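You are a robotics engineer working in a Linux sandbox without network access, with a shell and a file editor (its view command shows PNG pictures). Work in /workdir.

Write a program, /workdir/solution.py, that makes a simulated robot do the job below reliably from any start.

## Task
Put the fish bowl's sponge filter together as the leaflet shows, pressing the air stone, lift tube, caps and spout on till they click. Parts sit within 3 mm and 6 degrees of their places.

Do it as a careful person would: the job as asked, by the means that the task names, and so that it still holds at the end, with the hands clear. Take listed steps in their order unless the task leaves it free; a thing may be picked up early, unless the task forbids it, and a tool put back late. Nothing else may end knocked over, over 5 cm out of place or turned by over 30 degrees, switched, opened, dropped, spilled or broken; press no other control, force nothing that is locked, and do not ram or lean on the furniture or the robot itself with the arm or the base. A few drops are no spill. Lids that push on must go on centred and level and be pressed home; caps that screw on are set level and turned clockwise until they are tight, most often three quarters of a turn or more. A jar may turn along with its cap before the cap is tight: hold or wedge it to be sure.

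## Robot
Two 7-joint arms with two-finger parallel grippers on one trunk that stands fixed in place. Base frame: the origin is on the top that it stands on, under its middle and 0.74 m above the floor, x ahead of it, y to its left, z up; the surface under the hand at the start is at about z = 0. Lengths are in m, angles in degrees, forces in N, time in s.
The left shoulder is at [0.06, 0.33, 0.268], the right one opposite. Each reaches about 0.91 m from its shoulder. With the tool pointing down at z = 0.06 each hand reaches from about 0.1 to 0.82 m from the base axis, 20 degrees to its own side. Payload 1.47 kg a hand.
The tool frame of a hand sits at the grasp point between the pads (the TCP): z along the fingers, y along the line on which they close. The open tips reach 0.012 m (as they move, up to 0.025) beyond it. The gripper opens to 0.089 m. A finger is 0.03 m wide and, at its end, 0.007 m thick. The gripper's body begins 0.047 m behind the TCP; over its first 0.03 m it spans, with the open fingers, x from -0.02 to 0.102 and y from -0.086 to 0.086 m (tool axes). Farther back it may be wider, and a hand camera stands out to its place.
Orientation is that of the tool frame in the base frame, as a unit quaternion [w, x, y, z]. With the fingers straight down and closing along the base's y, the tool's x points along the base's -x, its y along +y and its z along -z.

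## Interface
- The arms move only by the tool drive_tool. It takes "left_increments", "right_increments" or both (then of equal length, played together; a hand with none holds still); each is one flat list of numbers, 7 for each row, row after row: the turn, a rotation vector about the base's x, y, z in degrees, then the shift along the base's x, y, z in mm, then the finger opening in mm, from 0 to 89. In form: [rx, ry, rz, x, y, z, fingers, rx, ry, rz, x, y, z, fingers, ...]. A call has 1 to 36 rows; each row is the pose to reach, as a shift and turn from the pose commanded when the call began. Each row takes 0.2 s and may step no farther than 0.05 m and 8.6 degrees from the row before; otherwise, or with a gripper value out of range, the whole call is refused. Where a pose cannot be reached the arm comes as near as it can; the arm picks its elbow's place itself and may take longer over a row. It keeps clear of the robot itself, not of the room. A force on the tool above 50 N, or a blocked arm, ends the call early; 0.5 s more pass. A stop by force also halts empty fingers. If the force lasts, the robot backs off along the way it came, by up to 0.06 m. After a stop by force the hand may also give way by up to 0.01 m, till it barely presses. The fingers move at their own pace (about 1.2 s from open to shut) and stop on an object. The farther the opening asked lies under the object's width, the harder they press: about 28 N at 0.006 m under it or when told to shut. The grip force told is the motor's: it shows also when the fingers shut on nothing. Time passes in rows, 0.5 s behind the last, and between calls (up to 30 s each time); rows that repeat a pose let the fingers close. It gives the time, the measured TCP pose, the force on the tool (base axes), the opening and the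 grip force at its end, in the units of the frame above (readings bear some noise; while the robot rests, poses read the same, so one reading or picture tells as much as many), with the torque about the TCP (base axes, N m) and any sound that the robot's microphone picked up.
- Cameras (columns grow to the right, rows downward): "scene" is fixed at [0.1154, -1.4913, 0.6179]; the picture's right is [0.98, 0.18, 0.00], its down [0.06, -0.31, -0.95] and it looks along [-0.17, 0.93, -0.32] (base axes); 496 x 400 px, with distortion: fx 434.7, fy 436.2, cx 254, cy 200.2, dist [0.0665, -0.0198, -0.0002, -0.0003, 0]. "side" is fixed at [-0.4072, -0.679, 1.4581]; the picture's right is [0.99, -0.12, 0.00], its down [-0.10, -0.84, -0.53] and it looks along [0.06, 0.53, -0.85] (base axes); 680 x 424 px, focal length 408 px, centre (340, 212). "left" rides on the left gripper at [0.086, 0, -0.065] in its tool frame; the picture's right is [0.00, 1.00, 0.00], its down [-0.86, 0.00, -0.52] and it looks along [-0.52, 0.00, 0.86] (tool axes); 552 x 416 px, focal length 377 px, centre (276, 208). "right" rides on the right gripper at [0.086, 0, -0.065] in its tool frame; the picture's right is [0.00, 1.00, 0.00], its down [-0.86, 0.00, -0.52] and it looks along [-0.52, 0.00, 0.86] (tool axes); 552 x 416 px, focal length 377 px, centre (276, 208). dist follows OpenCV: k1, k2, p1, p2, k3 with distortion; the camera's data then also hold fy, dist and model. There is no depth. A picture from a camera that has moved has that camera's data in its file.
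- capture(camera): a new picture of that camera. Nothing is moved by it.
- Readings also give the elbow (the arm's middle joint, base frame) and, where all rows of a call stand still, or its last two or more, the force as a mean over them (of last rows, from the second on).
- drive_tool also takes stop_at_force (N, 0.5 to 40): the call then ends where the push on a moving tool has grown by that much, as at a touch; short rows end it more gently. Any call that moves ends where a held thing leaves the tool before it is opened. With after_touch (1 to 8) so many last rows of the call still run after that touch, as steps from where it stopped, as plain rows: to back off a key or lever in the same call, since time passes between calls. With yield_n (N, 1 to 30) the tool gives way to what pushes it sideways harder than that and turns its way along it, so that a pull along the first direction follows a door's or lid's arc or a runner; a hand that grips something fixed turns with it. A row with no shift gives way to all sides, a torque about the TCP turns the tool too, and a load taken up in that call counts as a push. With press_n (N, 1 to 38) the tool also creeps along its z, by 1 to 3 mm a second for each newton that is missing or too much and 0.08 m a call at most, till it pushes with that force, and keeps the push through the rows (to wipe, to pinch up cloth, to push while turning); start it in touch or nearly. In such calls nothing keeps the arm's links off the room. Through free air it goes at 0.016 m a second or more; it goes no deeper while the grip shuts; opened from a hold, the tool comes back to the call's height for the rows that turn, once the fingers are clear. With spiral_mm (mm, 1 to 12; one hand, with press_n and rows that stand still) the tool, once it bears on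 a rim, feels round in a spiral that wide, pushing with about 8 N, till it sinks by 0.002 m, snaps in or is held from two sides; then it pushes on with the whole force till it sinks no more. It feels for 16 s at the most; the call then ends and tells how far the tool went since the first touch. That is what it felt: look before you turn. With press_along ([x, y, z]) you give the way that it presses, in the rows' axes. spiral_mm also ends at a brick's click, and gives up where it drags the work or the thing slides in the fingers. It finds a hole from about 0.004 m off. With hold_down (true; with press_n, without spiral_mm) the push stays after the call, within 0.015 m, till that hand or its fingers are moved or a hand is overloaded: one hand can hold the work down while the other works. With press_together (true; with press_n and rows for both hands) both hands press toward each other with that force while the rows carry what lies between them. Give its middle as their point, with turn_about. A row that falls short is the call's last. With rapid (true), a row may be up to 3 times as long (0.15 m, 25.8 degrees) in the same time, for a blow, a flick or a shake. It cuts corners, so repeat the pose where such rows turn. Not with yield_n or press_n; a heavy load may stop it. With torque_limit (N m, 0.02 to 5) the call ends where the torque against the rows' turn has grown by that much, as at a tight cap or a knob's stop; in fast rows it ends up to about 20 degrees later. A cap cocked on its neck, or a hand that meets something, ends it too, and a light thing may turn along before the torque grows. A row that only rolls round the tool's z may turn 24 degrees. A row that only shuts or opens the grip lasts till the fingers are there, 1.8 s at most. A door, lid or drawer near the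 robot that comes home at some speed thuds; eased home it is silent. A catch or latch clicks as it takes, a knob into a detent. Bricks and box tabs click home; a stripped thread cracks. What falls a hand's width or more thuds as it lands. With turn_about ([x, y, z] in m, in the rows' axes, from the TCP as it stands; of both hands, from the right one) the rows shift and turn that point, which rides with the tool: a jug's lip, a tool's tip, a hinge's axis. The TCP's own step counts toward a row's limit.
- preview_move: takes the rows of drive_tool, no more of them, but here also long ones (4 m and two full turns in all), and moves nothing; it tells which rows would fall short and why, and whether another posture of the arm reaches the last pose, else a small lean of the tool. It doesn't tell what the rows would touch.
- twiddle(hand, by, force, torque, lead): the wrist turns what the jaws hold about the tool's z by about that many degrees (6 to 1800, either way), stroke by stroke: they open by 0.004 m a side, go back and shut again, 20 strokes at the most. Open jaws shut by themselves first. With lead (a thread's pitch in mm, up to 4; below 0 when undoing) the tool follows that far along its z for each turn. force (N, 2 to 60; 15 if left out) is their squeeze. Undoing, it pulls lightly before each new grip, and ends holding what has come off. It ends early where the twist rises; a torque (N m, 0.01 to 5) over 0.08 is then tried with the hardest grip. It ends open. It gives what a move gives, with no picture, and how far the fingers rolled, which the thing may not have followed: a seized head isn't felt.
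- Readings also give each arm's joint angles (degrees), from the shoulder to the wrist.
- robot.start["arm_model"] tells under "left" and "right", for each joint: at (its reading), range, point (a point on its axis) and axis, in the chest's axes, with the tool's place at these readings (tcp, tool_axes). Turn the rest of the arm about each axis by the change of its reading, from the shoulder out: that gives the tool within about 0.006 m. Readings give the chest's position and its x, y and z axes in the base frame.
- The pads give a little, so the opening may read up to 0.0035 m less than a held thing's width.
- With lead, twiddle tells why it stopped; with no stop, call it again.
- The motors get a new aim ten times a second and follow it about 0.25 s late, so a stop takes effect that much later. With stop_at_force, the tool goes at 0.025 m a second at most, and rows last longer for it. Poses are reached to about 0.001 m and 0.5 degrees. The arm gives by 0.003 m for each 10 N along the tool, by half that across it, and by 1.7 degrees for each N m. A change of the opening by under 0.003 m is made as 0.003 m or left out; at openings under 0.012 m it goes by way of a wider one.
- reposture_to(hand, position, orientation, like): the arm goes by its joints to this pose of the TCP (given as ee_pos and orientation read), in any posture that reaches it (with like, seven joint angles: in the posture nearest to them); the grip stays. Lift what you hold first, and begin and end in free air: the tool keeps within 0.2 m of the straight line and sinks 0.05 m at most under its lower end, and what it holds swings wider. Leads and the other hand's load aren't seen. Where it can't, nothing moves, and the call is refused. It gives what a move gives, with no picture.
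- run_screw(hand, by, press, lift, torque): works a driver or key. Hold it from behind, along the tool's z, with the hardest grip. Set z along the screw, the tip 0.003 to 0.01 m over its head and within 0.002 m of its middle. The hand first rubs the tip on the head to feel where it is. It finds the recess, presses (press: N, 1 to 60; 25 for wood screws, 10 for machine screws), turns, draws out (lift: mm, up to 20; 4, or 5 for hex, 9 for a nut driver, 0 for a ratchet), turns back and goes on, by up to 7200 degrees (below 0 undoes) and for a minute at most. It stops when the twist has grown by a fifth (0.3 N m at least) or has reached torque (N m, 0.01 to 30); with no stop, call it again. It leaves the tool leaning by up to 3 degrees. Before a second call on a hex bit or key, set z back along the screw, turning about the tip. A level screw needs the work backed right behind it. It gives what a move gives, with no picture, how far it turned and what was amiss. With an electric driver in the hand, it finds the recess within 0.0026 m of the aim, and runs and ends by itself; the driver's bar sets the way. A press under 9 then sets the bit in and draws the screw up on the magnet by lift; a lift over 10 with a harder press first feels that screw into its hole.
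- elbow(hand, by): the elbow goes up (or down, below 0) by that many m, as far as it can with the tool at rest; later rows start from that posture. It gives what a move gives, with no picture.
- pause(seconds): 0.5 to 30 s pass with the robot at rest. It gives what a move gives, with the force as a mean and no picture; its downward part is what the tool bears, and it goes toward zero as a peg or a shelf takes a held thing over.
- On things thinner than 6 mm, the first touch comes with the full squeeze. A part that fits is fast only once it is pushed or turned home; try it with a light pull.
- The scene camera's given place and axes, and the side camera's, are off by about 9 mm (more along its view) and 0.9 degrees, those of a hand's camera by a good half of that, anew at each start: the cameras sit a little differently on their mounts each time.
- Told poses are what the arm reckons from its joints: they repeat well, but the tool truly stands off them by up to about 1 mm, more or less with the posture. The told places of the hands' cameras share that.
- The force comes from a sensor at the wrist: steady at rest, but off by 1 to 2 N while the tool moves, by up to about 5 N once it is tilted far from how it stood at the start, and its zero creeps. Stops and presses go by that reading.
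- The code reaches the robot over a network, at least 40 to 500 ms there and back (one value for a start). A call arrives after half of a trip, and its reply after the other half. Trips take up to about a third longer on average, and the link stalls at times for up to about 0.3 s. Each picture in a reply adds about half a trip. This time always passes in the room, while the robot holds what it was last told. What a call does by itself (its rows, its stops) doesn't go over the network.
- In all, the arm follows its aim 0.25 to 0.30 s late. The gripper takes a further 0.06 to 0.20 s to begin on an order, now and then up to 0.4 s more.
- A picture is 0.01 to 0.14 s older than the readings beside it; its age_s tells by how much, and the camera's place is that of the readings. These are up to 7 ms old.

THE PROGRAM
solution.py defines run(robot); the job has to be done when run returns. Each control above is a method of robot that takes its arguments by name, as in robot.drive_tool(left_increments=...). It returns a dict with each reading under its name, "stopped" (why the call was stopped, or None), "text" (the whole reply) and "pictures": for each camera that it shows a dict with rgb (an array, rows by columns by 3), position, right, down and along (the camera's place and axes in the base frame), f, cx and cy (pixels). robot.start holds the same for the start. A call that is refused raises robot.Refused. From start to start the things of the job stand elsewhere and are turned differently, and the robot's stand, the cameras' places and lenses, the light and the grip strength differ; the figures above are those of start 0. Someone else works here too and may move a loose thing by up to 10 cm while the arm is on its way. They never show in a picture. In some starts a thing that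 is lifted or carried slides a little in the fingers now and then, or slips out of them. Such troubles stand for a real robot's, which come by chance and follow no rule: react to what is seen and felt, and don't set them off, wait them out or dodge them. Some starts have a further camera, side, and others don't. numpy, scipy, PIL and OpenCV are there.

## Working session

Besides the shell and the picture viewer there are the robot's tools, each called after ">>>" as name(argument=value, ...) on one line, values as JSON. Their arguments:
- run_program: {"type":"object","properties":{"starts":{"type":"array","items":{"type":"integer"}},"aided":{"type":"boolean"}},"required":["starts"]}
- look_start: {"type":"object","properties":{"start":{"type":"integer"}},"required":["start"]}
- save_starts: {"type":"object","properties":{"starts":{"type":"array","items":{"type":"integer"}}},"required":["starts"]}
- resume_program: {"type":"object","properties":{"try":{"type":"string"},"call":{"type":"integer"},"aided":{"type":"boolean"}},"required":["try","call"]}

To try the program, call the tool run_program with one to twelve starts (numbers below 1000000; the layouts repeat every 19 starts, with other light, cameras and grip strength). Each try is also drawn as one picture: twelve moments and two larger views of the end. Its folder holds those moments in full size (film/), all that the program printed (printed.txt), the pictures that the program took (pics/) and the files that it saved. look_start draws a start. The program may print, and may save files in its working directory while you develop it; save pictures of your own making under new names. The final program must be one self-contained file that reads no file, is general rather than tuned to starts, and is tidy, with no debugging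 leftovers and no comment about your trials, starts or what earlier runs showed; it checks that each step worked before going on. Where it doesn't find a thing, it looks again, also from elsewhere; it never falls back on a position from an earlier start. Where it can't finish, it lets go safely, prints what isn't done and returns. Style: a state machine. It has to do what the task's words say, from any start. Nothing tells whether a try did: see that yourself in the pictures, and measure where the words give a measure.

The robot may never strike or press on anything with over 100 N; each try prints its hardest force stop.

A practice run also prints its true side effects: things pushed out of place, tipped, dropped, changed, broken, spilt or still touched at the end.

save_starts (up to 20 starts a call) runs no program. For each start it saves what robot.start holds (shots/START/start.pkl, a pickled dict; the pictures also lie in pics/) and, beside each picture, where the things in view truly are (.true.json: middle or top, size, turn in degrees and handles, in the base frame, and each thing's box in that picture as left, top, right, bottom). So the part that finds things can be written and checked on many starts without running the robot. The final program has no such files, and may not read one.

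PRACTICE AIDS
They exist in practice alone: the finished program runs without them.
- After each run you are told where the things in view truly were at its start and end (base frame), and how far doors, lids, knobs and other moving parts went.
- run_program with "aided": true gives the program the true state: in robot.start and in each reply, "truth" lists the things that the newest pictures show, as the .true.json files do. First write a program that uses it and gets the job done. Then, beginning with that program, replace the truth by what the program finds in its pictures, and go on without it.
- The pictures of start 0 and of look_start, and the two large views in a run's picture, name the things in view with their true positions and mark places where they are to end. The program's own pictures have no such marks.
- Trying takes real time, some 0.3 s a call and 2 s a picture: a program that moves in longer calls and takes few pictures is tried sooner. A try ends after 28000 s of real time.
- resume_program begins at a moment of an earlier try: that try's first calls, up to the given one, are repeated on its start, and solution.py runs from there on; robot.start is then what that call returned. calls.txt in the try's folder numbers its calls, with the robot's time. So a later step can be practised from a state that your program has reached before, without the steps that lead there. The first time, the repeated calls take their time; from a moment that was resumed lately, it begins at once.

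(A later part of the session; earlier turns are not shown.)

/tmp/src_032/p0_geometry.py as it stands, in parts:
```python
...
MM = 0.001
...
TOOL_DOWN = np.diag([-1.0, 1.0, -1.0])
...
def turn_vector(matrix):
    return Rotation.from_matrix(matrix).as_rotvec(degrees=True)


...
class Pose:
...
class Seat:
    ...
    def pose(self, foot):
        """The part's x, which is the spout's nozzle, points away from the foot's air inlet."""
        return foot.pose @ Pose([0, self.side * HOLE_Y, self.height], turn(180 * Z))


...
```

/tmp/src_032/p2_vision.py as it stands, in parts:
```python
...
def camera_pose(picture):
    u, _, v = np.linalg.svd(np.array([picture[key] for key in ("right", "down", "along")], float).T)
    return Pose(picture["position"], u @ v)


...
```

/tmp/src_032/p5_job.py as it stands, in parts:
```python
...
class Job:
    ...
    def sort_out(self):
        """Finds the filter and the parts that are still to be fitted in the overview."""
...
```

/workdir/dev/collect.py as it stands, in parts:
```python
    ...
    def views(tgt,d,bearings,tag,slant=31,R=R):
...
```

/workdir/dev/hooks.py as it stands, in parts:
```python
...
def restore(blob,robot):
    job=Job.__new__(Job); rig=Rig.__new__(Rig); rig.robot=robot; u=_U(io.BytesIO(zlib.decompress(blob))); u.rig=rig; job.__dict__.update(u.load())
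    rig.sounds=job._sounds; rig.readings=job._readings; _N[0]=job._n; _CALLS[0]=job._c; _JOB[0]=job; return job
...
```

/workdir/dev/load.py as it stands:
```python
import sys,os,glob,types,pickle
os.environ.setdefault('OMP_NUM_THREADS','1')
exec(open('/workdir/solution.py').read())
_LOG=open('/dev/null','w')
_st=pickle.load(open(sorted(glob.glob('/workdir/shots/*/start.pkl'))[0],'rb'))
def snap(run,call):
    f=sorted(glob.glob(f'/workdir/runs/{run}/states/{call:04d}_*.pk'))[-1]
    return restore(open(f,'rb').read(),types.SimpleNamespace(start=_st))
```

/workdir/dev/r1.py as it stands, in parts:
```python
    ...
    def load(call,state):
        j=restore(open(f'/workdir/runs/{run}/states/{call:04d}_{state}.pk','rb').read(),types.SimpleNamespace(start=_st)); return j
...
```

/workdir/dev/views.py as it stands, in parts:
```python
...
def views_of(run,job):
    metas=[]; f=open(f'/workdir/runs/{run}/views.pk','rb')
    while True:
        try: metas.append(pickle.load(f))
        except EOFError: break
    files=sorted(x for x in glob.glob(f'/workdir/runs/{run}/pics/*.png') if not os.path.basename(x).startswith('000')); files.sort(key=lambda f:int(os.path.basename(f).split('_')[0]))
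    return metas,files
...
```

```bash
cd /workdir; cat src/p3_bench.py
```

```text
# ---------------------------------------------------------------- the workplace

COARSE_RADII = (8, 5, 3, 2)
NEAR_RADII = (14, 9, 5, 3, 2, 2)
FINE_RADII = (5, 3, 2, 2)
WIDE_RADII = (45, 45, 32, 22, 14, 14, 9, 5, 3, 2, 2)


class Bench:
    """What is known of the workplace and of the things on it."""

    def __init__(self, hands):
        self.posts = [Thing(MAST, Pose())] + [Thing(ARM_BASE, Pose(level(hand.chain.shoulder))) for hand in hands]
        self.board = Thing(BOARD, Pose([0.31, 0, 0]))
        self.leaflets, self.neighbours, self.holders = [], [], []
        self.mat = self.ground = self.foot = None
        self.loose, self.pending, self.fitted = [], [], []
        self.sorted_out = False
        self.let_downs = []

    def things(self, but=None):
        """All that can hide a part from a camera."""
        return [thing for thing in self.surroundings + self.assembly if thing is not None and thing is not but]

    def relief(self, but=None):
        return Relief(self.things(but) + self.neighbours, self.ground.heights)

    def grounds(self):
        """What a part may rest on: the ground alone, and the ground with the holders and the foot on it."""
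        props = Relief(self.holders, self.ground.heights)
        if self.foot:
            props.add(FOOT.solids[0], self.foot.pose)
        return [self.ground, props]

    def airspace(self):
        """The relief for ways through the air, with room for what is not known or may have been moved."""
        unknown = 0.22 if self.ground is None else 0.05 if self.sorted_out else 0.115
        return Relief(self.things() + self.pending + self.neighbours, np.full(Relief.SHAPE, unknown, np.float32))

    @property
    def assembly(self):
        return [self.foot] + self.fitted

    @property
    def surroundings(self):
        return self.posts + self.leaflets + self.holders + self.loose

    def find_furniture(self, views):
        """Finds the board, the leaflet behind it and the neighbouring kit's mat beside it."""
        hand = views[0].hand
        hand.tint = views[len(views) // 2].board_tint(self.board)
        bare = plan_view(views, "board", BOARD_TOP)
        contrast = box_sum(bare, 0.22, 0.52) - 0.9 * box_sum(bare, 0.25, 0.55)
        board = Thing(BOARD, Pose(peaks(contrast, 0.1, -1, 1)[0]))
        if fit([board], views, [], spread_of([0.02, 0.02, 0], [0, 0, 5]), NEAR_RADII) < 0.25:
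            raise Trouble("the work board is not to be seen")
        self.board = board
        mat = Thing(MAT, board.pose @ Pose([0, self.mat_edge(views), 0]))
        self.mat, self.ground = mat, Relief([board, mat])
        self.neighbours = [Thing(OTHER_KIT, mat.pose)]
        self.find_leaflet(views)

    def mat_edge(self, views):
        """How far left of the board's middle the mat begins."""
        sides = np.arange(0.26, 0.45, 0.001)
        grid = np.array([[[x, y, BOARD_TOP] for x in np.linspace(-0.09, 0.09, 40)] for y in sides])
        share = plan_view(views, "mat", BOARD_TOP)[Relief.cells(self.board.pose @ grid)].mean(1)
        return sides[np.argmax(share > 0.4)] if share.max() > 0.4 else sides[-1]

    def find_leaflet(self, views):
        """Finds the leaflet by its lower edge: the longest step from dark to bright behind the board."""
        light = plan_view(views, None, LEAFLET_BASE)
        step = np.clip(np.roll(light, -2, 0) - np.roll(light, 2, 0), 0, 0.5) * (np.roll(light, 2, 0) > 0)
        line = np.linspace(-0.21, 0.21, 70)[:, None] * Y
        poses = [self.board.pose @ Pose([x, y, 0], turn(yaw * Z)) for x in np.arange(0.114, 0.2, 0.002)
                 for y in np.arange(-0.12, 0.12, 0.006) for yaw in np.arange(-10.5, 10.6, 0.75)]
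        edges = np.array([pose @ line for pose in poses])
        sharp = np.clip(np.roll(light, -1, 0) - np.roll(light, 1, 0), 0, 0.8)
        pose = poses[int((step + 0.2 * sharp)[Relief.cells(edges)].sum(1).argmax())]
        self.leaflets = [Thing(LEAFLET, pose), Thing(OTHER_LEAFLET, self.mat.pose @ Pose([0.125, 0.02, 0]))]

    def is_by_leaflet(self, thing):
        x, y, _ = (self.leaflets[0].pose.inverse() @ thing.corners).T
        return x.max() > -0.025 and np.abs(y).min() < 0.23

    def follow_board(self, views):
        """Makes the ground agree with close views, for parts that lie by the board's edge."""
        board = Thing(BOARD, self.board.pose)
        fit([board], views, self.things(), spread_of([0.0015, 0.0015, 0], [0, 0, 0.15]), FINE_RADII)
        self.ground = Relief([board, self.mat])

    def in_area(self, place):
        return 0.04 < place[0] < 0.65 and -0.46 < place[1] < self.mat.pose.p[1] + 0.13

    def candidates(self, kind, views, standing=False):
        """Things of a kind that the views show and that are not known yet, each with its worth."""
        others, grounds = self.things(), self.grounds()
        hiding = [thing for thing in others if thing.kind.colour != "board"]
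        if standing:
            chart = np.mean([plan_view(views, kind.colour, z, hiding) for z in (0.04, 0.06, 0.08, 0.1)], axis=0)
            places = peaks(box_sum(chart, 0.012, 0.012), 0.025, 0.45, 5)
        else:
            heights = np.maximum(grounds[-1].heights, BOARD_TOP) + min(kind.radius, kind.length / 2)
            chart = box_sum(plan_view(views, kind.colour, heights, hiding), 1.3 * kind.radius, 1.3 * kind.radius)
            places = blob_middles(chart, 0.3 * kind.radius * kind.length) + peaks(chart, 1.8 * kind.radius, 0.55, 8)
        found, tried = [], []
        for place in filter(self.in_area, places):
            if all(norm(place - other) > 0.5 * kind.radius for other in tried) and len(tried) < 12:
                tried.append(place)
                upright = [resting(kind, np.eye(3), place, self.ground)] * standing
                found.append(locate(kind, place, views, others, grounds, COARSE_RADII, upright, 2 - standing))
        return found

    def doubt(self, thing):
        """A deduction for a find like those that closer looks did not bear out."""
        return 0.1 * sum(other.kind is thing.kind and norm(other.middle - thing.middle) < 0.015
                         for other in self.let_downs)

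    def is_vacant(self, thing):
        return all(norm(level(thing.middle - other.middle)) > 0.8 * max(thing.kind.radius, other.kind.radius)
                   for other in self.loose + self.fitted)

    def find_foot(self, views):
        known, self.foot = self.foot, None
        foot, worth = max(self.candidates(FOOT, views), key=lambda pair: pair[1], default=(None, 0))
        self.foot = foot if worth > 0.45 else known
        if worth <= 0.45:
            raise Trouble("the filter's foot is not to be seen")

    def find_loose(self, views, wanted):
        """Adds the loose parts that the views show, the plainest first, up to the numbers that are wanted."""
        pool = {}
        for kinds, standing in ((TUBES, True), ((COARSE,), False), ((FINE,), False),
                                (TUBES, False), ((SPOUT,), False), ((CAP,), False), ((STONE,), False)):
            for kind in kinds:
                if self.count(kind) < wanted.count(kind):
                    pool.update(self.candidates(kind, views, standing))
            self.adopt(pool, views, wanted, 0.55)
        self.adopt(pool, views, wanted, 0.36)

    def adopt(self, pool, views, wanted, least):
        """Takes the best finds out of a pool of them; those near each are then weighed anew."""
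        while True:
            fitting = [thing for thing, worth in pool.items() if worth - self.doubt(thing) > least
                       and self.count(thing.kind) < wanted.count(thing.kind) and self.is_vacant(thing)]
            if not fitting:
                return
            best = max(fitting, key=lambda thing: pool[thing] - self.doubt(thing))
            self.loose.append(best)
            del pool[best]
            for thing in pool:
                if (norm(thing.middle - best.middle) < thing.kind.length + best.kind.length
                        and self.count(thing.kind) < wanted.count(thing.kind)):
                    pool[thing] = appraise(thing, views, self.things(), self.grounds(), FINE_RADII)

    def face_inlet(self, views):
        """Turns the foot's frame so that its x points along the air inlet."""
        darkness = []
        for side in (1, -1):
            point = self.foot.pose @ [side * 0.04, 0, 0.012]
            facing = [view for view in views if side * (view.camera.p - point) @ self.foot.pose.R[:, 0] > -0.03]
            darkness.append(np.mean([pick(view.share("dark"), view.project(point)[None, None]).item()
                                     for view in facing] or [0.5]))
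        if darkness[1] > darkness[0] + 0.3:
            self.foot.pose = self.foot.pose.turned(180 * Z, self.foot.pose.p)

    def refit_assembly(self, views, hiding=(), shifts=(Pose(),)):
        """Follows the foot, with all that is on it, from guesses at its move. Tells whether it is found."""
        best, found = 0.0, self.assembly

        def attempt(things, shift, reach, turns, radii):
            moved = [Thing(thing.kind, shift @ thing.pose) for thing in things]
            spread = spread_of([reach, reach, 0.001], [0, 0, turns])
            support = fit(moved, views, self.surroundings + list(hiding), spread, radii)
            return (support, moved) if support > best + 0.02 else (best, found)

        for shift, search in itertools.product(shifts, ((0.002, 2, FINE_RADII), (0.004, 3, NEAR_RADII),
                                                        (0.02, 15, WIDE_RADII))):
            if best < 0.75:
                best, found = attempt(self.assembly, shift, *search)
        for way in (X, -X, Y, -Y):
            if 0.3 < best < 0.7:
                best, found = attempt(found, Pose(0.007 * found[0].pose.R @ way), 0.004, 3, COARSE_RADII)
        if best < 0.45:
            return False
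        for thing, new in zip(self.assembly, found):
            thing.pose = new.pose
        return True

    def find_assembly(self, views):
        """Finds the foot with all that is on it, also after it has been moved."""
        if self.refit_assembly(views):
            return
        centre = level(self.foot.pose.p)
        places = peaks(box_sum(plan_view(views, "dark", 0.025), 0.06, 0.08), 0.03, 0.3, 12)
        shifts = [Pose(place - centre).turned(yaw * Z, place) for place in places
                  if norm(place - centre) < 0.15 for yaw in (0, -20, 20, -40, 40, -60, 60)]
        if not self.refit_assembly(views, shifts=shifts):
            raise Trouble("the filter is not to be seen")

    def settle(self, thing):
        """Takes out the little tilt and height that a fit leaves on a thing which rests on the ground."""
        axis = thing.pose.axis
        for rest in (Z, -Z) + (unit(level(axis)),) * (thing.kind is not STRAINER):
            if angle(axis, rest) < 7:
                thing.pose = thing.pose.turned(swing(axis, rest), thing.middle)
        gap = min((ground.gap(thing.corners) for ground in self.grounds()), key=abs)
        if abs(gap) < 0.0035:
            thing.pose = thing.pose.shifted(-gap * Z)

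    def free_spots(self, relief):
        """Places on the bare board with the most room round them."""
        bare = (Relief([self.board]).heights > 0) & (relief.heights < BOARD_TOP + MM)
        room = room_map(~bare)
        chart = np.minimum(room, 0.04) + 0.2 * np.minimum(room_map(relief.heights > 0.05), 0.1)
        return peaks(chart * (room > 0.022), 0.07, 0, 5)

    def count(self, kind):
        return sum(thing.kind is kind for thing in self.loose)

    def note_holders(self):
        """The lift tube stands on a peg and the strainers stand in a rack; both stay as obstacles."""
        standing = [thing for thing in self.loose if thing.kind in TUBES and thing.pose.axis[2] > 0.9]
        self.holders = [Thing(PEG, Pose(level(thing.middle) + BOARD_TOP * Z)) for thing in standing
                        if thing.kind is LIFT]
        strainers = [level(thing.middle) for thing in standing if thing.kind is STRAINER]
        if len(strainers) == 2:
            self.holders.append(Thing(RACK, Pose(np.mean(strainers, axis=0) + BOARD_TOP * Z,
                                                 turn(heading(strainers[1] - strainers[0]) * Z))))
```

```bash
cd /workdir; cat src/p4_plan.py
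```

```text
# ---------------------------------------------------------------- planning

RELEASE = 0.009


@dataclass
class Purchase:
    """Where the pads can bear on a part: the part's pose once it is gripped and, in its frame, the direction
    of closing, the line of touch midway between the pads and the point on it to aim at."""
    cost: float
    pose: Pose
    closing: np.ndarray
    width: float
    line: np.ndarray
    aim: np.ndarray
    least_play: float = 0.0


@dataclass
class Grasp:
    """A way to take a part: the tool's pose, and the part as it then lies in the tool's frame."""
    tool: Pose
    held: Thing
    width: float
    opening: float
    cost: float


@dataclass
class Goal:
    """A pose to bring a part to, how far it may fall to get there, and the cost of what has to follow."""
    pose: Pose
    fall: float = 0.0
    onward: float = 0.0
    seat: Seat = None


@dataclass
class Plan:
    hand: Hand = None
    grasp: Grasp = None
    goal: Goal = None
    fall: float = 0.0
    cost: float = 14.0


def lean(tool):
    return angle(tool.axis, -Z)


def way_out(tool):
    """The direction nearest to straight up in which the pads slide off a part."""
    return unit(Z - tool.R[:, 1] * tool.R[2, 1])


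def is_hidden(target, eye, things):
    for thing in things:
        back = thing.pose.inverse()
        for solid in thing.kind.solids:
            enter, leave = solid.crossing(back @ eye, back.R @ (target - eye))
            if 0 < enter < min(leave, 0.95):
                return True
    return False


def purchases(part):
    """Across the part, end to end, or, for the air stone, askew, so that the closing fingers turn it."""
    kind, pose, lying = part.kind, part.pose, 60 < part.tilt < 120
    line = np.arange(0.0005, kind.length, MM)[:, None] * Z
    aim, width = (kind.length - kind.bite / 2) * Z, 2 * kind.radius
    if kind is SPOUT:
        off = (NOZZLE_LENGTH - kind.radius) / 2 * X
        on_nozzle = line[np.abs(line[:, 2] - NOZZLE_HEIGHT) < NOZZLE_RADIUS] + off
        for side in (-1, 1):
            yield Purchase(0, pose, side * Y, width, line, aim)
            yield Purchase(1.5, pose, side * X, NOZZLE_LENGTH + kind.radius, on_nozzle, NOZZLE_HEIGHT * Z + off)
    else:
        across = unit(np.cross(Z, pose.axis)) if 1 < part.tilt < 179 else Y
        across = unit(across - pose.axis * (across @ pose.axis))
        pose = Pose(pose.p, np.c_[np.cross(across, pose.axis), across, pose.axis])
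        for spin in range(0, 360, 15):
            yield Purchase(0, pose @ Pose(axes=turn(spin * Z)), Y, width, line, aim)
    for side in (-1, 1) * lying:
        if kind in TUBES + (STONE,):
            for share in (0.25, 0.5):
                yield Purchase(2, pose, side * Y, width, line, share * kind.length * Z)
        if kind not in TUBES:
            chord = np.arange(-0.6 * kind.radius, 0.61 * kind.radius, MM)[:, None] * np.cross(pose.R[2], Z)
            yield Purchase(1.5, pose, side * Z, kind.length, kind.middle + chord, kind.middle)
        for skew in (-25, -13, 13, 25) * (kind is STONE):
            yield Purchase(3, pose.turned(skew * Z, part.middle), side * Y, width, line, kind.middle, abs(skew) / 2 * MM)


def lean_cost(degrees):
    return 0.012 * degrees + 0.3 * (degrees / 45) ** 2


def approaches(part, slope):
    """Each purchase with each direction that the fingers can come from, the most upright first."""
    found = []
    either_end = [part, part.flipped()] if part.kind in SPONGES and part.tilt > 60 else [part]
    for purchase in itertools.chain(*map(purchases, either_end)):
        pose, closing = purchase.pose, purchase.pose.R @ purchase.closing
        if abs(closing[2]) > slope:
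            continue
        straight = pose.R[:, 0] if purchase.closing[2] else -pose.axis
        for degrees in range(-180, 180, 5 if 60 < part.tilt < 120 or part.kind is SPOUT else 10):
            along = turn(degrees * closing) @ straight
            if angle(along, -Z) < 57:
                axes = np.c_[np.cross(closing, along), closing, along]
                found.append((purchase.cost + lean_cost(angle(along, -Z)), purchase, axes))
    return sorted(found, key=lambda entry: entry[0])


class Planner:
    """Weighs ways to grip a part and to bring it to its seat, or to where it can be gripped better."""

    def __init__(self, bench, hands, active, part=None, shunned=(), lays=0):
        self.bench, self.hands, self.active, self.part = bench, hands, active, part
        self.shunned, self.lays = shunned, lays
        self.relief = bench.relief(but=part)
        self.efforts = {}

    def effort(self, hand, tool, rise=0.05):
        """How awkward it is for an arm to come down to a pose."""
        key = (hand.name, rise, *(tool.p / 0.004).round(), *tool.R.ravel().round(2))
        if key not in self.efforts:
            self.efforts[key] = max(self.posture(hand, tool.shifted(up * Z)) for up in {0, rise})
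        return self.efforts[key]

    def posture(self, hand, tool):
        joints = hand.chain.solve(tool)
        if joints is None or hand.chain.forearm_gap(joints, self.relief) < 0:
            return np.inf
        body = tool @ body_skin()[::5]
        nearness = [max(0.0, 0.1 - np.linalg.norm((body - post.pose.p)[:, :2], axis=1).min())
                    for post in self.bench.posts]
        other_shoulder = hand.chain.shoulder * [1, -1, 1] + [0, 0.06 * hand.side, 0.015]
        nearness.append(max(0.0, 0.1 - np.linalg.norm(body - other_shoulder, axis=1).min()))
        if max(nearness) > 0.022:
            return np.inf
        refusals = sum(tool.is_near(Pose(level(pose.p) + tool.p * Z, pose.R), 0.03, 20) for pose in hand.barred)
        return hand.chain.strain(joints) + sum(nearness) / 0.012 + 3 * refusals

    def reluctance(self, tool):
        """A cost for poses that have failed before; after two failures they are out."""
        failures = sum(tool.is_near(other, 0.02, 20) for other in self.shunned)
        return 2.5 * failures if failures < 2 else np.inf

    def shortfall(self, tool, opening):
        """How far the hand would have to rise from a pose to be clear of everything."""
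        width = round(opening / MM)
        return max(0.0, 0.0007 - self.relief.gap(tool @ finger_skin(width), 0.002),
                   0.003 - self.relief.gap(tool @ bulk_skin(width), 0.004))

    def crowding(self, tool, opening):
        """A cost for coming close to things."""
        width = round(opening / MM)
        fingers = self.relief.gaps(tool @ finger_skin(width), (0.004, 0.006, 0.012))
        bulk = self.relief.gaps(tool @ bulk_skin(width), (0.008, 0.014, 0.026))
        return float(np.less(fingers, 0) @ [1.0, 0.5, 0.25] + np.less(bulk, [0.0025, 0.005, 0.008]) @ [0.8, 0.3, 0.15])

    def grasp(self, kind, purchase, axes):
        """The best place for the pads on a line of touch, coming from one direction; None if there is none."""
        pose, width = purchase.pose, purchase.width
        line, aim, tip = pose @ purchase.line, pose @ purchase.aim, tip_reach(width)
        spots = np.array([(x, 0, tip - depth) for x in np.arange(-12, 12.1, 2) * MM
                          for depth in np.linspace(0.002, kind.bite / 2, 10)])
        touch = (line - aim) @ axes + spots[:, None]
        aside, beyond = np.abs(touch[..., 0]), touch[..., 2] - tip
        length = ((aside < 0.014) & (beyond < -0.0013) & (aside + beyond < 0.0113)).sum(1) * MM
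        wanted = min(kind.bite - 0.001, len(line) * MM)
        costs = 2 * (1 - np.minimum(length / wanted, 1)) + np.abs(spots[:, 0]) / 0.02
        best = None
        for play, tight in ((0.014, 0.0), (0.009, 0.4), (0.005, 1.2)):
            if play < purchase.least_play:
                break
            tips = np.vstack([tip_skin(round(opening / MM)) for opening in (width, width + play)])
            gaps = self.relief.gaps(tips @ axes.T + (aim - spots @ axes.T)[:, None], (0.002, 0.004, 0.006))
            totals = np.where((gaps[0] > 0.0008) & (length > 0.0045),
                              costs + tight + 1.0 * (gaps[1] < 0) + 0.5 * (gaps[2] < 0), np.inf)
            k = totals.argmin()
            tool = Pose(aim - axes @ spots[k], axes)
            if np.isfinite(totals[k]) and self.shortfall(tool, width + play) == 0:
                cost = costs[k] + tight + self.crowding(tool, width + play)
                if best is None or cost < best.cost:
                    best = Grasp(tool, Thing(kind, tool.inverse() @ pose), width, width + play, cost)
                if gaps[2][k] > 0:
                    break
        return best

    def blindness(self, hand, grasp, goal):
        """A cost for a seat that fitted parts hide from the camera while the part hovers over it."""
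        if goal.seat is None:
            return 0.0
        hovering = goal.pose.shifted(goal.seat.hover * Z)
        eye = (hovering @ grasp.held.pose.inverse() @ hand.mount).p
        entry = goal.pose.p + goal.seat.depth * Z
        hiding = [thing for thing in self.bench.fitted if norm(level(thing.middle - entry)) > 0.01]
        return 0.8 * sum(is_hidden(point, eye, hiding) for point in (entry, hovering.p))

    def placing(self, hand, grasp, goals, limit):
        """The cheapest of the goals for a part in this grasp, as a plan."""
        best, options = Plan(cost=limit), []
        for goal in goals:
            tool = goal.pose @ grasp.held.pose.inverse()
            if lean(tool) < (47 if goal.seat else 53) and abs(tool.R[2, 1]) < 0.3:
                options.append((goal.onward + (1.8 if goal.seat else 1) * lean_cost(lean(tool)), goal, tool))
        for cost, goal, tool in sorted(options, key=lambda option: option[0]):
            if cost >= best.cost:
                break
            opening = grasp.width + RELEASE
            fall = self.shortfall(tool, opening)
            if fall <= goal.fall:
                tool = tool.shifted(fall * Z)
                cost += fall / 0.012 + self.crowding(tool, opening) + self.blindness(hand, grasp, goal)
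                if cost < best.cost:
                    cost += self.effort(hand, tool)
                if cost < best.cost:
                    best = Plan(hand, grasp, goal, fall, cost)
        return best

    def cheapest(self, part, goals, limit=Plan.cost, slope=0.6):
        """The cheapest plan that takes a part to one of the goals."""
        best, least = Plan(cost=limit), min(goal.onward for goal in goals)
        ups = np.array([goal.pose.R[2] for goal in goals])
        for cost, purchase, axes in approaches(part, slope):
            if cost + least > best.cost - 0.1:
                break
            if (ups @ (purchase.pose.R.T @ axes[:, 2])).min() > -np.cos(np.radians(47 if goals[0].seat else 53)):
                continue
            grasp = self.grasp(part.kind, purchase, axes)
            if grasp is None:
                continue
            cost += grasp.cost + self.reluctance(grasp.tool)
            cost += 0.4 * (part.kind is SPOUT) * (1 - grasp.held.pose.R[0, 0])
            for hand in self.hands:
                spent = cost + 1.2 * (hand is not self.active)
                if spent + least < best.cost:
                    spent += self.effort(hand, grasp.tool)
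                if spent + least < best.cost:
                    plan = self.placing(hand, grasp, goals, best.cost - spent)
                    if plan.hand:
                        plan.cost += spent
                        best = plan
        return best

    def seat_goals(self, seat):
        pose = seat.pose(self.bench.foot)
        return [Goal(pose @ Pose(axes=turn(spin * Z)), 0.018 * (seat.kind in SPONGES), seat=seat)
                for spin in (range(0, 360, 15) if seat.kind is not SPOUT else [0])]

    def goals_on(self, spot, kind, groups, following):
        """Goals on a spot, from groups of attitudes that look alike, with the cost of the best that can follow."""
        goals = []
        for group in groups:
            things = [resting(kind, axes, spot, self.bench.ground) for axes in group]
            if self.relief.gap(things[0].pose @ kind_skin(kind), 0.004) > -0.001:
                onward = self.cheapest(things[0], following, 22.0, 0.25).cost if following else 0.0
                goals += [Goal(thing.pose, 0.008, onward + (1.5 + self.lays) * (thing.tilt > 45)) for thing in things]
        return goals

    def rest_goals(self, kind, seat=None, inverted=False):
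        """Poses on the free board; given the seat, each with the cost of going on from there."""
        yaws = [turn(yaw * Z) for yaw in range(0, 360, 15)]
        rolls = [[SPOUT_ROLL, 90], [-SPOUT_ROLL, -90]] if kind is SPOUT else [[0, 180]]
        lying = [[yaw @ turn(90 * Y) @ turn(roll * Z) for roll in group] for yaw in yaws[::2] for group in rolls]
        standing = [[yaw] for yaw in yaws[::2]] if kind is SPOUT else [yaws] * kind.stands
        on_head = [[axes @ turn(180 * X) for axes in group] for group in standing] * inverted
        final, goals = self.seat_goals(seat) if seat else [], []
        for spot in self.bench.free_spots(self.relief):
            upright = self.goals_on(spot, kind, standing, final)
            flat = self.goals_on(spot, kind, lying, final and (upright or final))
            goals += upright + flat + self.goals_on(spot, kind, on_head, final and (flat or final))
        return goals

    def plan(self, seat, lay_anew=False):
        """Straight to the seat if that goes well, else by way of a free spot. None if there is no grip."""
        direct = Plan() if lay_anew else self.cheapest(self.part, self.seat_goals(seat))
        if direct.cost > (3.5 if self.part.tilt < 45 else 5.5) + self.lays or not direct.hand:
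            goals = self.rest_goals(seat.kind, seat, self.part.tilt > 120)
            staged = self.cheapest(self.part, goals, direct.cost - 1.5 if direct.hand else 36) if goals else Plan()
            if staged.hand:
                return staged
        return direct if direct.hand else None

    def shoves(self):
        """The ways that the part can be pushed along the ground, each with the room that it has at the end."""
        skin = self.part.pose @ kind_skin(self.part.kind)
        floor = skin[:, 2].min()
        room = (np.minimum(room_map(self.relief.heights > floor + 0.004), 0.04)
                + np.minimum(room_map(self.relief.heights > 0.05), 0.12))
        least = min(0.0, self.relief.gap(skin)) - 0.002
        for way in map(toward, range(0, 360, 15)):
            for length in np.arange(0.005, 0.081, 0.005):
                if self.relief.gap(skin + length * way) < least:
                    break
                if length > 0.018:
                    yield room[Relief.cells(self.part.middle + length * way)] + 0.3 * length, length * way

    def nudge(self):
        """A stroke of the shut fingers that pushes the part to where it has more room: hand, start and shift."""
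        part, best = self.part, (18.0, None, None, None)
        skin, shoves = part.pose @ kind_skin(part.kind), sorted(self.shoves(), key=lambda shove: -shove[0])
        leans = [np.zeros(3)] + [degrees * toward(bearing) for degrees in (20, 35) for bearing in range(0, 360, 45)]
        for (room, shift), leaning, quarter in itertools.product(shoves, leans, range(4)):
            cost = (shoves[0][0] - room) / 0.01 + lean_cost(norm(leaning)) + 0.5 * (quarter % 2 == 0)
            if cost > best[0]:
                continue
            way, axes = unit(shift), tool_axes(heading(shift) + 90 * quarter, leaning)
            tips = finger_skin(0) @ axes.T
            tips = tips[tips[:, 2] < tips[:, 2].min() + np.ptp(skin[:, 2]) / 2]
            place = level(part.middle - tips.mean(0)) + (skin[:, 2].min() + 0.002 - tips[:, 2].min()) * Z
            start = Pose(place + ((skin @ way).min() - 0.004 - ((tips + place) @ way).max()) * way, axes)
            rise = max(self.shortfall(start.shifted(share * shift), 0) for share in (0, 0.3, 0.6, 1))
            if rise > 0.4 * np.ptp(skin[:, 2]):
                continue
            start = start.shifted(rise * Z)
            cost += 3 * self.crowding(start, 0) + rise / 0.002 + self.reluctance(start)
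            for hand in self.hands:
                spent = cost + max(self.effort(hand, start), self.effort(hand, start.shifted(shift)))
                if spent < best[0]:
                    best = (spent, hand, start, shift)
        return best[1:]

    def leaflet_stroke(self, part):
        """A stroke of the shut fingers that slides the leaflet back from a part: hand, start and shift."""
        leaflet, best = self.bench.leaflets[0].pose, (12.0, None, None, None)
        way, beside = leaflet.R[:, 0], (leaflet.inverse() @ part.middle)[1]
        for aside, degrees, quarter in itertools.product(np.arange(-0.1, 0.11, 0.02), (10, 20, 35), range(4)):
            axes = tool_axes(heading(way) + 90 * quarter, degrees * np.cross(way, Z))
            tips = finger_skin(0) @ axes.T
            tips = tips[tips[:, 2] < tips[:, 2].min() + 0.006]
            place = [-(tips @ way).max(), np.clip(beside + aside, -0.19, 0.19), 0.016 - tips[:, 2].min()]
            start = Pose(leaflet @ place, axes)
            if self.shortfall(start, 0) == 0:
                cost = abs(aside) / 0.03 + self.crowding(start, 0) + self.reluctance(start)
                for hand in self.hands:
                    spent = cost + max(self.effort(hand, start), self.effort(hand, start.shifted(0.027 * way)))
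                    if spent < best[0]:
                        best = (spent, hand, start, 0.027 * way)
        return best[1:]

    def viewpoints(self, hand, target, bearings, slants, distances):
        """Poses from which a hand's camera sees a place, each with its cost and bearing, the cheapest first."""
        airspace, found = self.bench.airspace(), []
        hiding = [thing for thing in self.bench.things(self.part) if norm(level(thing.middle - target)) > 0.02]
        for bearing in bearings:
            for (k, distance), (j, slant) in itertools.product(enumerate(distances), enumerate(slants)):
                tool = hand.view_pose(target, distance, bearing, slant)
                eye = (tool @ hand.mount).p
                if airspace.gap(tool @ hand.skin(hand.OPEN), 0.016) > 0.002 and not is_hidden(target, eye, hiding):
                    found.append((0.5 * (k + j) + self.effort(hand, tool, 0), bearing, tool))
                    if found[-1][0] < 0.5 * (k + j + 1):
                        break
        return sorted((entry for entry in found if entry[0] < 5), key=lambda entry: entry[0])
```

```bash
cd /workdir; ls runs | head -80 | tr '\n' ' '; echo; ls runs/032_start40; head -20 runs/032_start40/calls.txt; cat runs/032_start40/pics/$(ls runs/032_start40/pics | grep json | sed -n 8p); grep -rl "capture" runs/00*/printed.txt | head; ls dev
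```

```text
002_start1 003_start1 004_start1 005_start1 006_start1 007_start1 008_start1 009_start1 010_start1 011_start0 012_start0 012_start7 013_start7 014_start15 014_start7 015_start15 015_start4 015_start6 015_start7 016_start4 017_start1 017_start10 017_start12 017_start13 017_start14 017_start16 017_start17 017_start2 017_start3 017_start5 017_start8 017_start9 018_start1 019_start1 020_start1 020_start2 020_start3 021_start0 021_start10 021_start12 021_start13 021_start2 021_start4 021_start5 021_start9 022_start2 023_start0 024_start11 024_start14 024_start15 024_start16 024_start17 024_start18 024_start2 024_start6 024_start7 024_start8 025_start7 026_start0 026_start1 026_start10 026_start12 026_start13 026_start15 026_start3 026_start4 026_start5 026_start6 026_start7 026_start9 027_start7 028_start7 029_start7 030_start26 030_start7 031_start19 031_start20 031_start22 031_start24 032_start40 
calls.txt
film
film.png
last.pkl
log.txt
ov
pics
printed.txt
solution.py
states
views.pk
1 0.1 s preview_move
2 5.0 s drive_tool
3 8.6 s drive_tool
4 8.7 s preview_move
5 13.5 s drive_tool
6 15.6 s drive_tool
7 15.6 s capture
8 15.8 s preview_move
9 17.8 s drive_tool
10 19.5 s reposture_to
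11 19.6 s preview_move
12 21.9 s drive_tool
13 21.9 s capture
14 22.1 s preview_move
15 24.4 s drive_tool
16 24.5 s capture
17 26.6 s preview_move
18 29.2 s drive_tool
19 29.3 s capture
20 29.5 s preview_move
{"position": [0.3968, 0.0779, 0.2134], "right": [-0.0024, -1.0, -0.001], "down": [-0.8551, 0.0015, 0.5185], "along": [-0.5185, 0.0021, -0.8551], "f": 377.2, "cx": 276.0, "cy": 208.0, "age_s": 0.036}a1.py
base0.py
brief.py
build.sh
collect.py
colors.py
d1.npy
ds.py
ed.py
end.py
hooks.py
load.py
m1.py
m2.py
m3.py
m4.py
measure.py
mkbench.py
mock.py
mont.py
off.py
p1.py
p2.py
p3.py
pecks.py
pk2.py
r1.py
selfc.py
short.py
showlog.py
sl.sh
slid.py
sup.py
t1.py
th.py
v1.py
v2.py
v3.py
v4.py
v5.py
v6.py
views.py
zoom.py
```

```bash
cd /workdir; cat dev/off.py | head -30; cat > /tmp/b1.py <<'E'
exec(open('/workdir/dev/views.py').read())
import re
NOM=np.array([.0863,0,-.0647])
rows=[]
for run in sorted(glob.glob('/workdir/runs/03[23]_start*')):
    name=os.path.basename(run)
    fs=sorted(glob.glob(run+'/states/*sort_out.pk'))
    if not fs: continue
    job=restore(open(fs[0],'rb').read(),types.SimpleNamespace(start=_st))
    metas,files=views_of(name,job)
    tr=[t for m in metas[:12] if m['truth'] for t in m['truth'] if 'foot' in t['name'] or 'base' in t['name']]
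    h=job.hands[1]
    bias=TOOL_DOWN@(h.told_mount.p-NOM)
    h0=job.hands[0]; bias0=TOOL_DOWN@(h0.told_mount.p-NOM)
    c=np.array(tr[0]['centre']); f=job.bench.foot.pose
    e=(f@np.array([.006,0,0])-c)[:2]
    print(name,tr[0]['name'],'bias L',(bias/MM).round(1),'R',(bias0/MM).round(1),'foot err',(e/MM).round(1),'mount L',((h.mount.p-h.told_mount.p)/MM).round(1))
    rows.append([*bias[:2],*e])
rows=np.array(rows)/MM; print(np.corrcoef(rows.T).round(2)); print(rows.std(0))
E
OMP_NUM_THREADS=1 python3 /tmp/b1.py
```

```text
import pickle,glob,time,numpy as np,cv2,types,sys
from PIL import Image
exec(''.join(open(f).read() for f in sorted(glob.glob('/workdir/src/p[0-9]_*.py'))))
def load(s):
    L=pickle.load(open(f'/workdir/data/{s}.pkl','rb')); H={}
    for e in L:
        if e['hand'] not in H:
            m=Pose(*e['mount']); H[e['hand']]=types.SimpleNamespace(name=e['hand'],told_mount=m,mount=m,width=e['width'],tint=None,calibrated=False,load=None)
        e['v']=View(e['pic'],H[e['hand']])
    return L,H
STARTS=sorted(int(f.split('/')[-1][:-4]) for f in glob.glob('/workdir/data/*.pkl'))
PAL={'board':(230,210,160),'table':(120,80,40),'paper':(255,255,255),'mat':(0,90,90),'dark':(0,0,0),'blue':(0,0,255),'pale':(0,255,255),'green':(0,200,0),'clear':(170,255,0)}
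def labelimg(v): return np.array([PAL[r[0]] for r in SHADES],np.uint8)[v.labels]
def crop(v,things,others=(),size=200,half=None,text=''):
    rgb=np.clip(v.image*(v.hand.tint if v.hand.tint is not None else 1),0,255).astype(np.uint8)
    uv=v.project(things[0].corners); c=(uv.max(0)+uv.min(0))/2; h=half or max(14,np.abs(uv-c).max()*1.3); k=size/(2*h)
    im=cv2.warpAffine(rgb,np.array([[k,0,size/2-k*c[0]],[0,k,size/2-k*c[1]]]),(size,size),flags=cv2.INTER_CUBIC)
    for t in things:
        P=v.outline(t,[o for o in others if o is not t])[0]
        for p in (v.project(P)-c)*k+size/2: cv2.circle(im,(int(p[0]*16),int(p[1]*16)),14,(255,0,0),-1,cv2.LINE_AA,4)
    cv2.putText(im,text,(2,12),0,.42,(255,255,0),1); return im
def sheet(ims,cols,out='/workdir/pics/a.png'):
    ims=list(ims)
    while len(ims)%cols: ims.append(ims[0]*0)
    Image.fromarray(np.vstack([np.hstack(ims[i:i+cols]) for i in range(0,len(ims),cols)])).save(out)
KINDS={k.name:k for k in list(globals().values()) if isinstance(k,Kind)}
def cached(s):
    c=pickle.load(open('/workdir/data/benches.pk','rb'))[s]; L,H=load(s); up=lambda ts:[Thing(KINDS[n],Pose(p,R)) for n,p,R in ts]
    b=Bench([types.SimpleNamespace(chain=types.SimpleNamespace(shoulder=np.array([.06,y,.268]))) for y in(.33,-.33)])
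    for k in('floor','leaflets','neighbours','holders','loose'): setattr(b,k,up(c[k]))
11 [485. 379. 175.]
12 [570. 234. 174.]
13 [385. 183. 104.]
14 [553. 334. 152.]
032_start40 candle holder base bias L [0.3 1.  0. ] R [ 1.1  0.5 -0.4] foot err [ -14.4 -599.3] mount L [-1.9 -6.1  7.5]
032_start41 filter foot bias L [-0.8  1.6  0. ] R [ 0.6  1.7 -0.8] foot err [-0.5  2.6] mount L [ 2.  -3.5 -4.9]
032_start42 candle holder base bias L [ 0.3 -0.8  0.2] R [-0.3 -1.1 -0.6] foot err [ -13.9 -600.9] mount L [ 5.3  7.3 -7.4]
032_start43 filter foot bias L [-0.3  1.2  0. ] R [ 0.6  1.8 -0.4] foot err [0.2 1.7] mount L [-0.3 -2.7  1.6]
032_start44 filter foot bias L [-1.5 -1.   0.1] R [-1.7 -0.4 -0.4] foot err [-1.6 -0.7] mount L [-6.7  1.9  1. ]
032_start45 filter foot bias L [-1.   0.7  0.4] R [-0.7  1.2 -0.7] foot err [-1.1  1.5] mount L [ 2.3  2.  -4.6]
032_start46 filter foot bias L [-0.6 -0.7  0.2] R [-1.1 -0.9 -0.5] foot err [-0.2 -0.3] mount L [2.2 3.9 1.2]
032_start47 filter foot bias L [-0.2 -0.9  0.1] R [-0.9 -0.8 -0.8] foot err [-0.8 -0.5] mount L [ 3.3  2.8 -4.2]
032_start48 filter foot bias L [-1.4  0.4  0.2] R [-1.1  1.4 -1. ] foot err [-1.3  0.8] mount L [ 1.9 -1.4 -3.8]
032_start49 filter foot bias L [-0.7  0.9 -0.3] R [ 0.   1.5 -0.3] foot err [-0.4  1.8] mount L [-5.4  2.2  5.1]
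032_start50 filter foot bias L [1.4 0.2 0.3] R [ 1.1 -0.8 -0.6] foot err [2.1 0.1] mount L [-1.8 -3.3  4.7]
032_start51 filter foot bias L [ 2.   0.5 -1.5] R [ 1.4 -0.1 -0.5] foot err [0.7 1.2] mount L [ 10.1   4.2 -10.8]
033_start57 filter foot bias L [ 0.4 -1.   0.2] R [-0.1 -1.3 -0.5] foot err [ 0.5 -1.1] mount L [-0.5  3.3 10.9]
033_start58 filter foot bias L [0.8 0.7 0.2] R [ 1.4  0.6 -0.6] foot err [2.6 1.4] mount L [ 3.9 -5.  -2.8]
033_start59 candle holder base bias L [ 0.3 -1.4  0.1] R [-0.6 -1.6 -0.6] foot err [ -13.2 -600.9] mount L [-6.9 -0.2 15.7]
033_start60 filter foot bias L [-1.3  0.3  0.5] R [-0.9  1.1 -1.3] foot err [-1.9  0.6] mount L [-4.9  4.4 -4.4]
033_start61 candle holder base bias L [0.  1.3 0.4] R [ 1.3  1.3 -1. ] foot err [ -14.1 -598.2] mount L [ 1.3 -5.6  7.8]
033_start62 filter foot bias L [-1.3  0.6  0.1] R [-0.8  1.7 -0.5] foot err [-1.3  1.1] mount L [-5.  -4.   0.6]
033_start63 filter foot bias L [-1.1  1.5 -0.1] R [-0.4  1.8 -0.5] foot err [-1.2  2.2] mount L [-3.2  1.6  4.6]
033_start65 filter foot bias L [-1.3  0.9  0.1] R [-0.7  1.7 -0.5] foot err [-1.7  2.2] mount L [-3.4  1.3  0.5]
[[ 1.   -0.14 -0.1  -0.27]
 [-0.14  1.    0.13  0.16]
 [-0.1   0.13  1.    0.98]
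 [-0.27  0.16  0.98  1.  ]]
[  0.96170225   0.89912337   5.53242141 240.30186535]
```

```bash
cd /workdir; cat > /tmp/b2.py <<'E'
exec(open('/workdir/dev/views.py').read())
print({k:v for k,v in _st.items() if 'orient' in k or 'ee_pos' in k})
for run in sorted(glob.glob('/workdir/runs/032_start4[0-5]')):
    name=os.path.basename(run); D={'left':[],'right':[]}
    for f in sorted(glob.glob(run+'/states/*_thread.pk')+glob.glob(run+'/states/*_pick.pk')):
        job=restore(open(f,'rb').read(),types.SimpleNamespace(start=_st))
        metas,files=views_of(name,job); n=job._n-1
        if metas[n]['calls']!=job._c: continue
        h=[h for h in job.hands if h.name==metas[n]['hand']][0]
        cam=camera_pose(json.load(open(files[n][:-4]+'.json')))
        NR=Pose(axes=np.array([[0,1,0],[-np.cos(np.radians(31.2)),0,-np.sin(np.radians(31.2))],[-np.sin(np.radians(31.2)),0,np.cos(np.radians(31.2))]]).T)
        R=cam.R@NR.R.T
        D[h.name].append(np.r_[turn_vector(R@h.pose.R.T),turn_vector(h.pose.R.T@R),(cam.p-h.pose@np.array([.0863,0,-.0647]))/MM])
    for k,v in D.items():
        if len(v)>3: v=np.array(v); print(name,k,len(v),'base',v[:,:3].mean(0).round(2),v[:,:3].std(0).round(2),'tool',v[:,3:6].mean(0).round(2),v[:,3:6].std(0).round(2),'pos',v[:,6:].mean(0).round(1),v[:,6:].std(0).round(2))
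E
OMP_NUM_THREADS=1 python3 /tmp/b2.py | tail -n +5
```

```text
{'left_ee_pos': [0.4316, 0.1677, 0.2952], 'left_orientation': [0.0, 0.0, 1.0, 0.0], 'right_ee_pos': [0.4484, -0.278, 0.264], 'right_orientation': [0.001, 0.0, 1.0, 0.0]}
032_start40 left 10 base [-0.06  0.13  0.03] [0.06 0.05 0.04] tool [-0.06  0.09 -0.02] [0.09 0.1  0.02] pos [0.4 1.2 0.1] [0.16 0.16 0.15]
032_start40 right 13 base [-0.02  0.08  0.04] [0.06 0.05 0.05] tool [ 0.01  0.   -0.04] [0.1  0.04 0.05] pos [ 1.1  0.8 -0.6] [0.17 0.14 0.14]
032_start41 left 25 base [ 0.08 -0.06  0.03] [0.06 0.06 0.05] tool [ 0.01  0.05 -0.03] [0.07 0.09 0.05] pos [-0.7  1.3  0.1] [0.13 0.14 0.15]
032_start41 right 10 base [ 0.12 -0.05  0.01] [0.03 0.07 0.06] tool [-0.01  0.12 -0.01] [0.09 0.04 0.06] pos [ 0.1  1.9 -0.7] [0.16 0.11 0.11]
032_start42 left 9 base [-0.06 -0.01  0.01] [0.06 0.07 0.05] tool [-0.05  0.06  0.01] [0.04 0.06 0.05] pos [ 0.2 -1.1  0.2] [0.23 0.12 0.24]
032_start42 right 16 base [-0.04 -0.03  0.03] [0.06 0.04 0.05] tool [-0.02  0.05 -0.03] [0.05 0.05 0.05] pos [-0.5 -1.2 -0.5] [0.16 0.17 0.17]
032_start43 left 17 base [ 0.02 -0.04  0.02] [0.05 0.04 0.05] tool [-0.    0.05 -0.02] [0.05 0.04 0.05] pos [-0.3  1.3  0.1] [0.2  0.2  0.13]
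032_start43 right 8 base [ 0.09 -0.04 -0.01] [0.07 0.06 0.06] tool [0.   0.11 0.01] [0.06 0.05 0.06] pos [ 0.6  1.5 -0.5] [0.1  0.18 0.18]
032_start44 right 25 base [-0.06  0.05  0.01] [0.05 0.05 0.05] tool [ 0.02  0.01 -0.01] [0.08 0.07 0.06] pos [-1.9 -0.2 -0.6] [0.21 0.15 0.16]
032_start45 left 11 base [0.   0.03 0.03] [0.07 0.07 0.03] tool [-0.01  0.06 -0.02] [0.07 0.04 0.03] pos [-0.9  0.6  0.2] [0.11 0.11 0.15]
032_start45 right 17 base [ 0.06 -0.    0.03] [0.07 0.07 0.05] tool [ 0.03  0.08 -0.03] [0.04 0.06 0.05] pos [-0.6  1.2 -0.5] [0.16 0.2  0.14]
```

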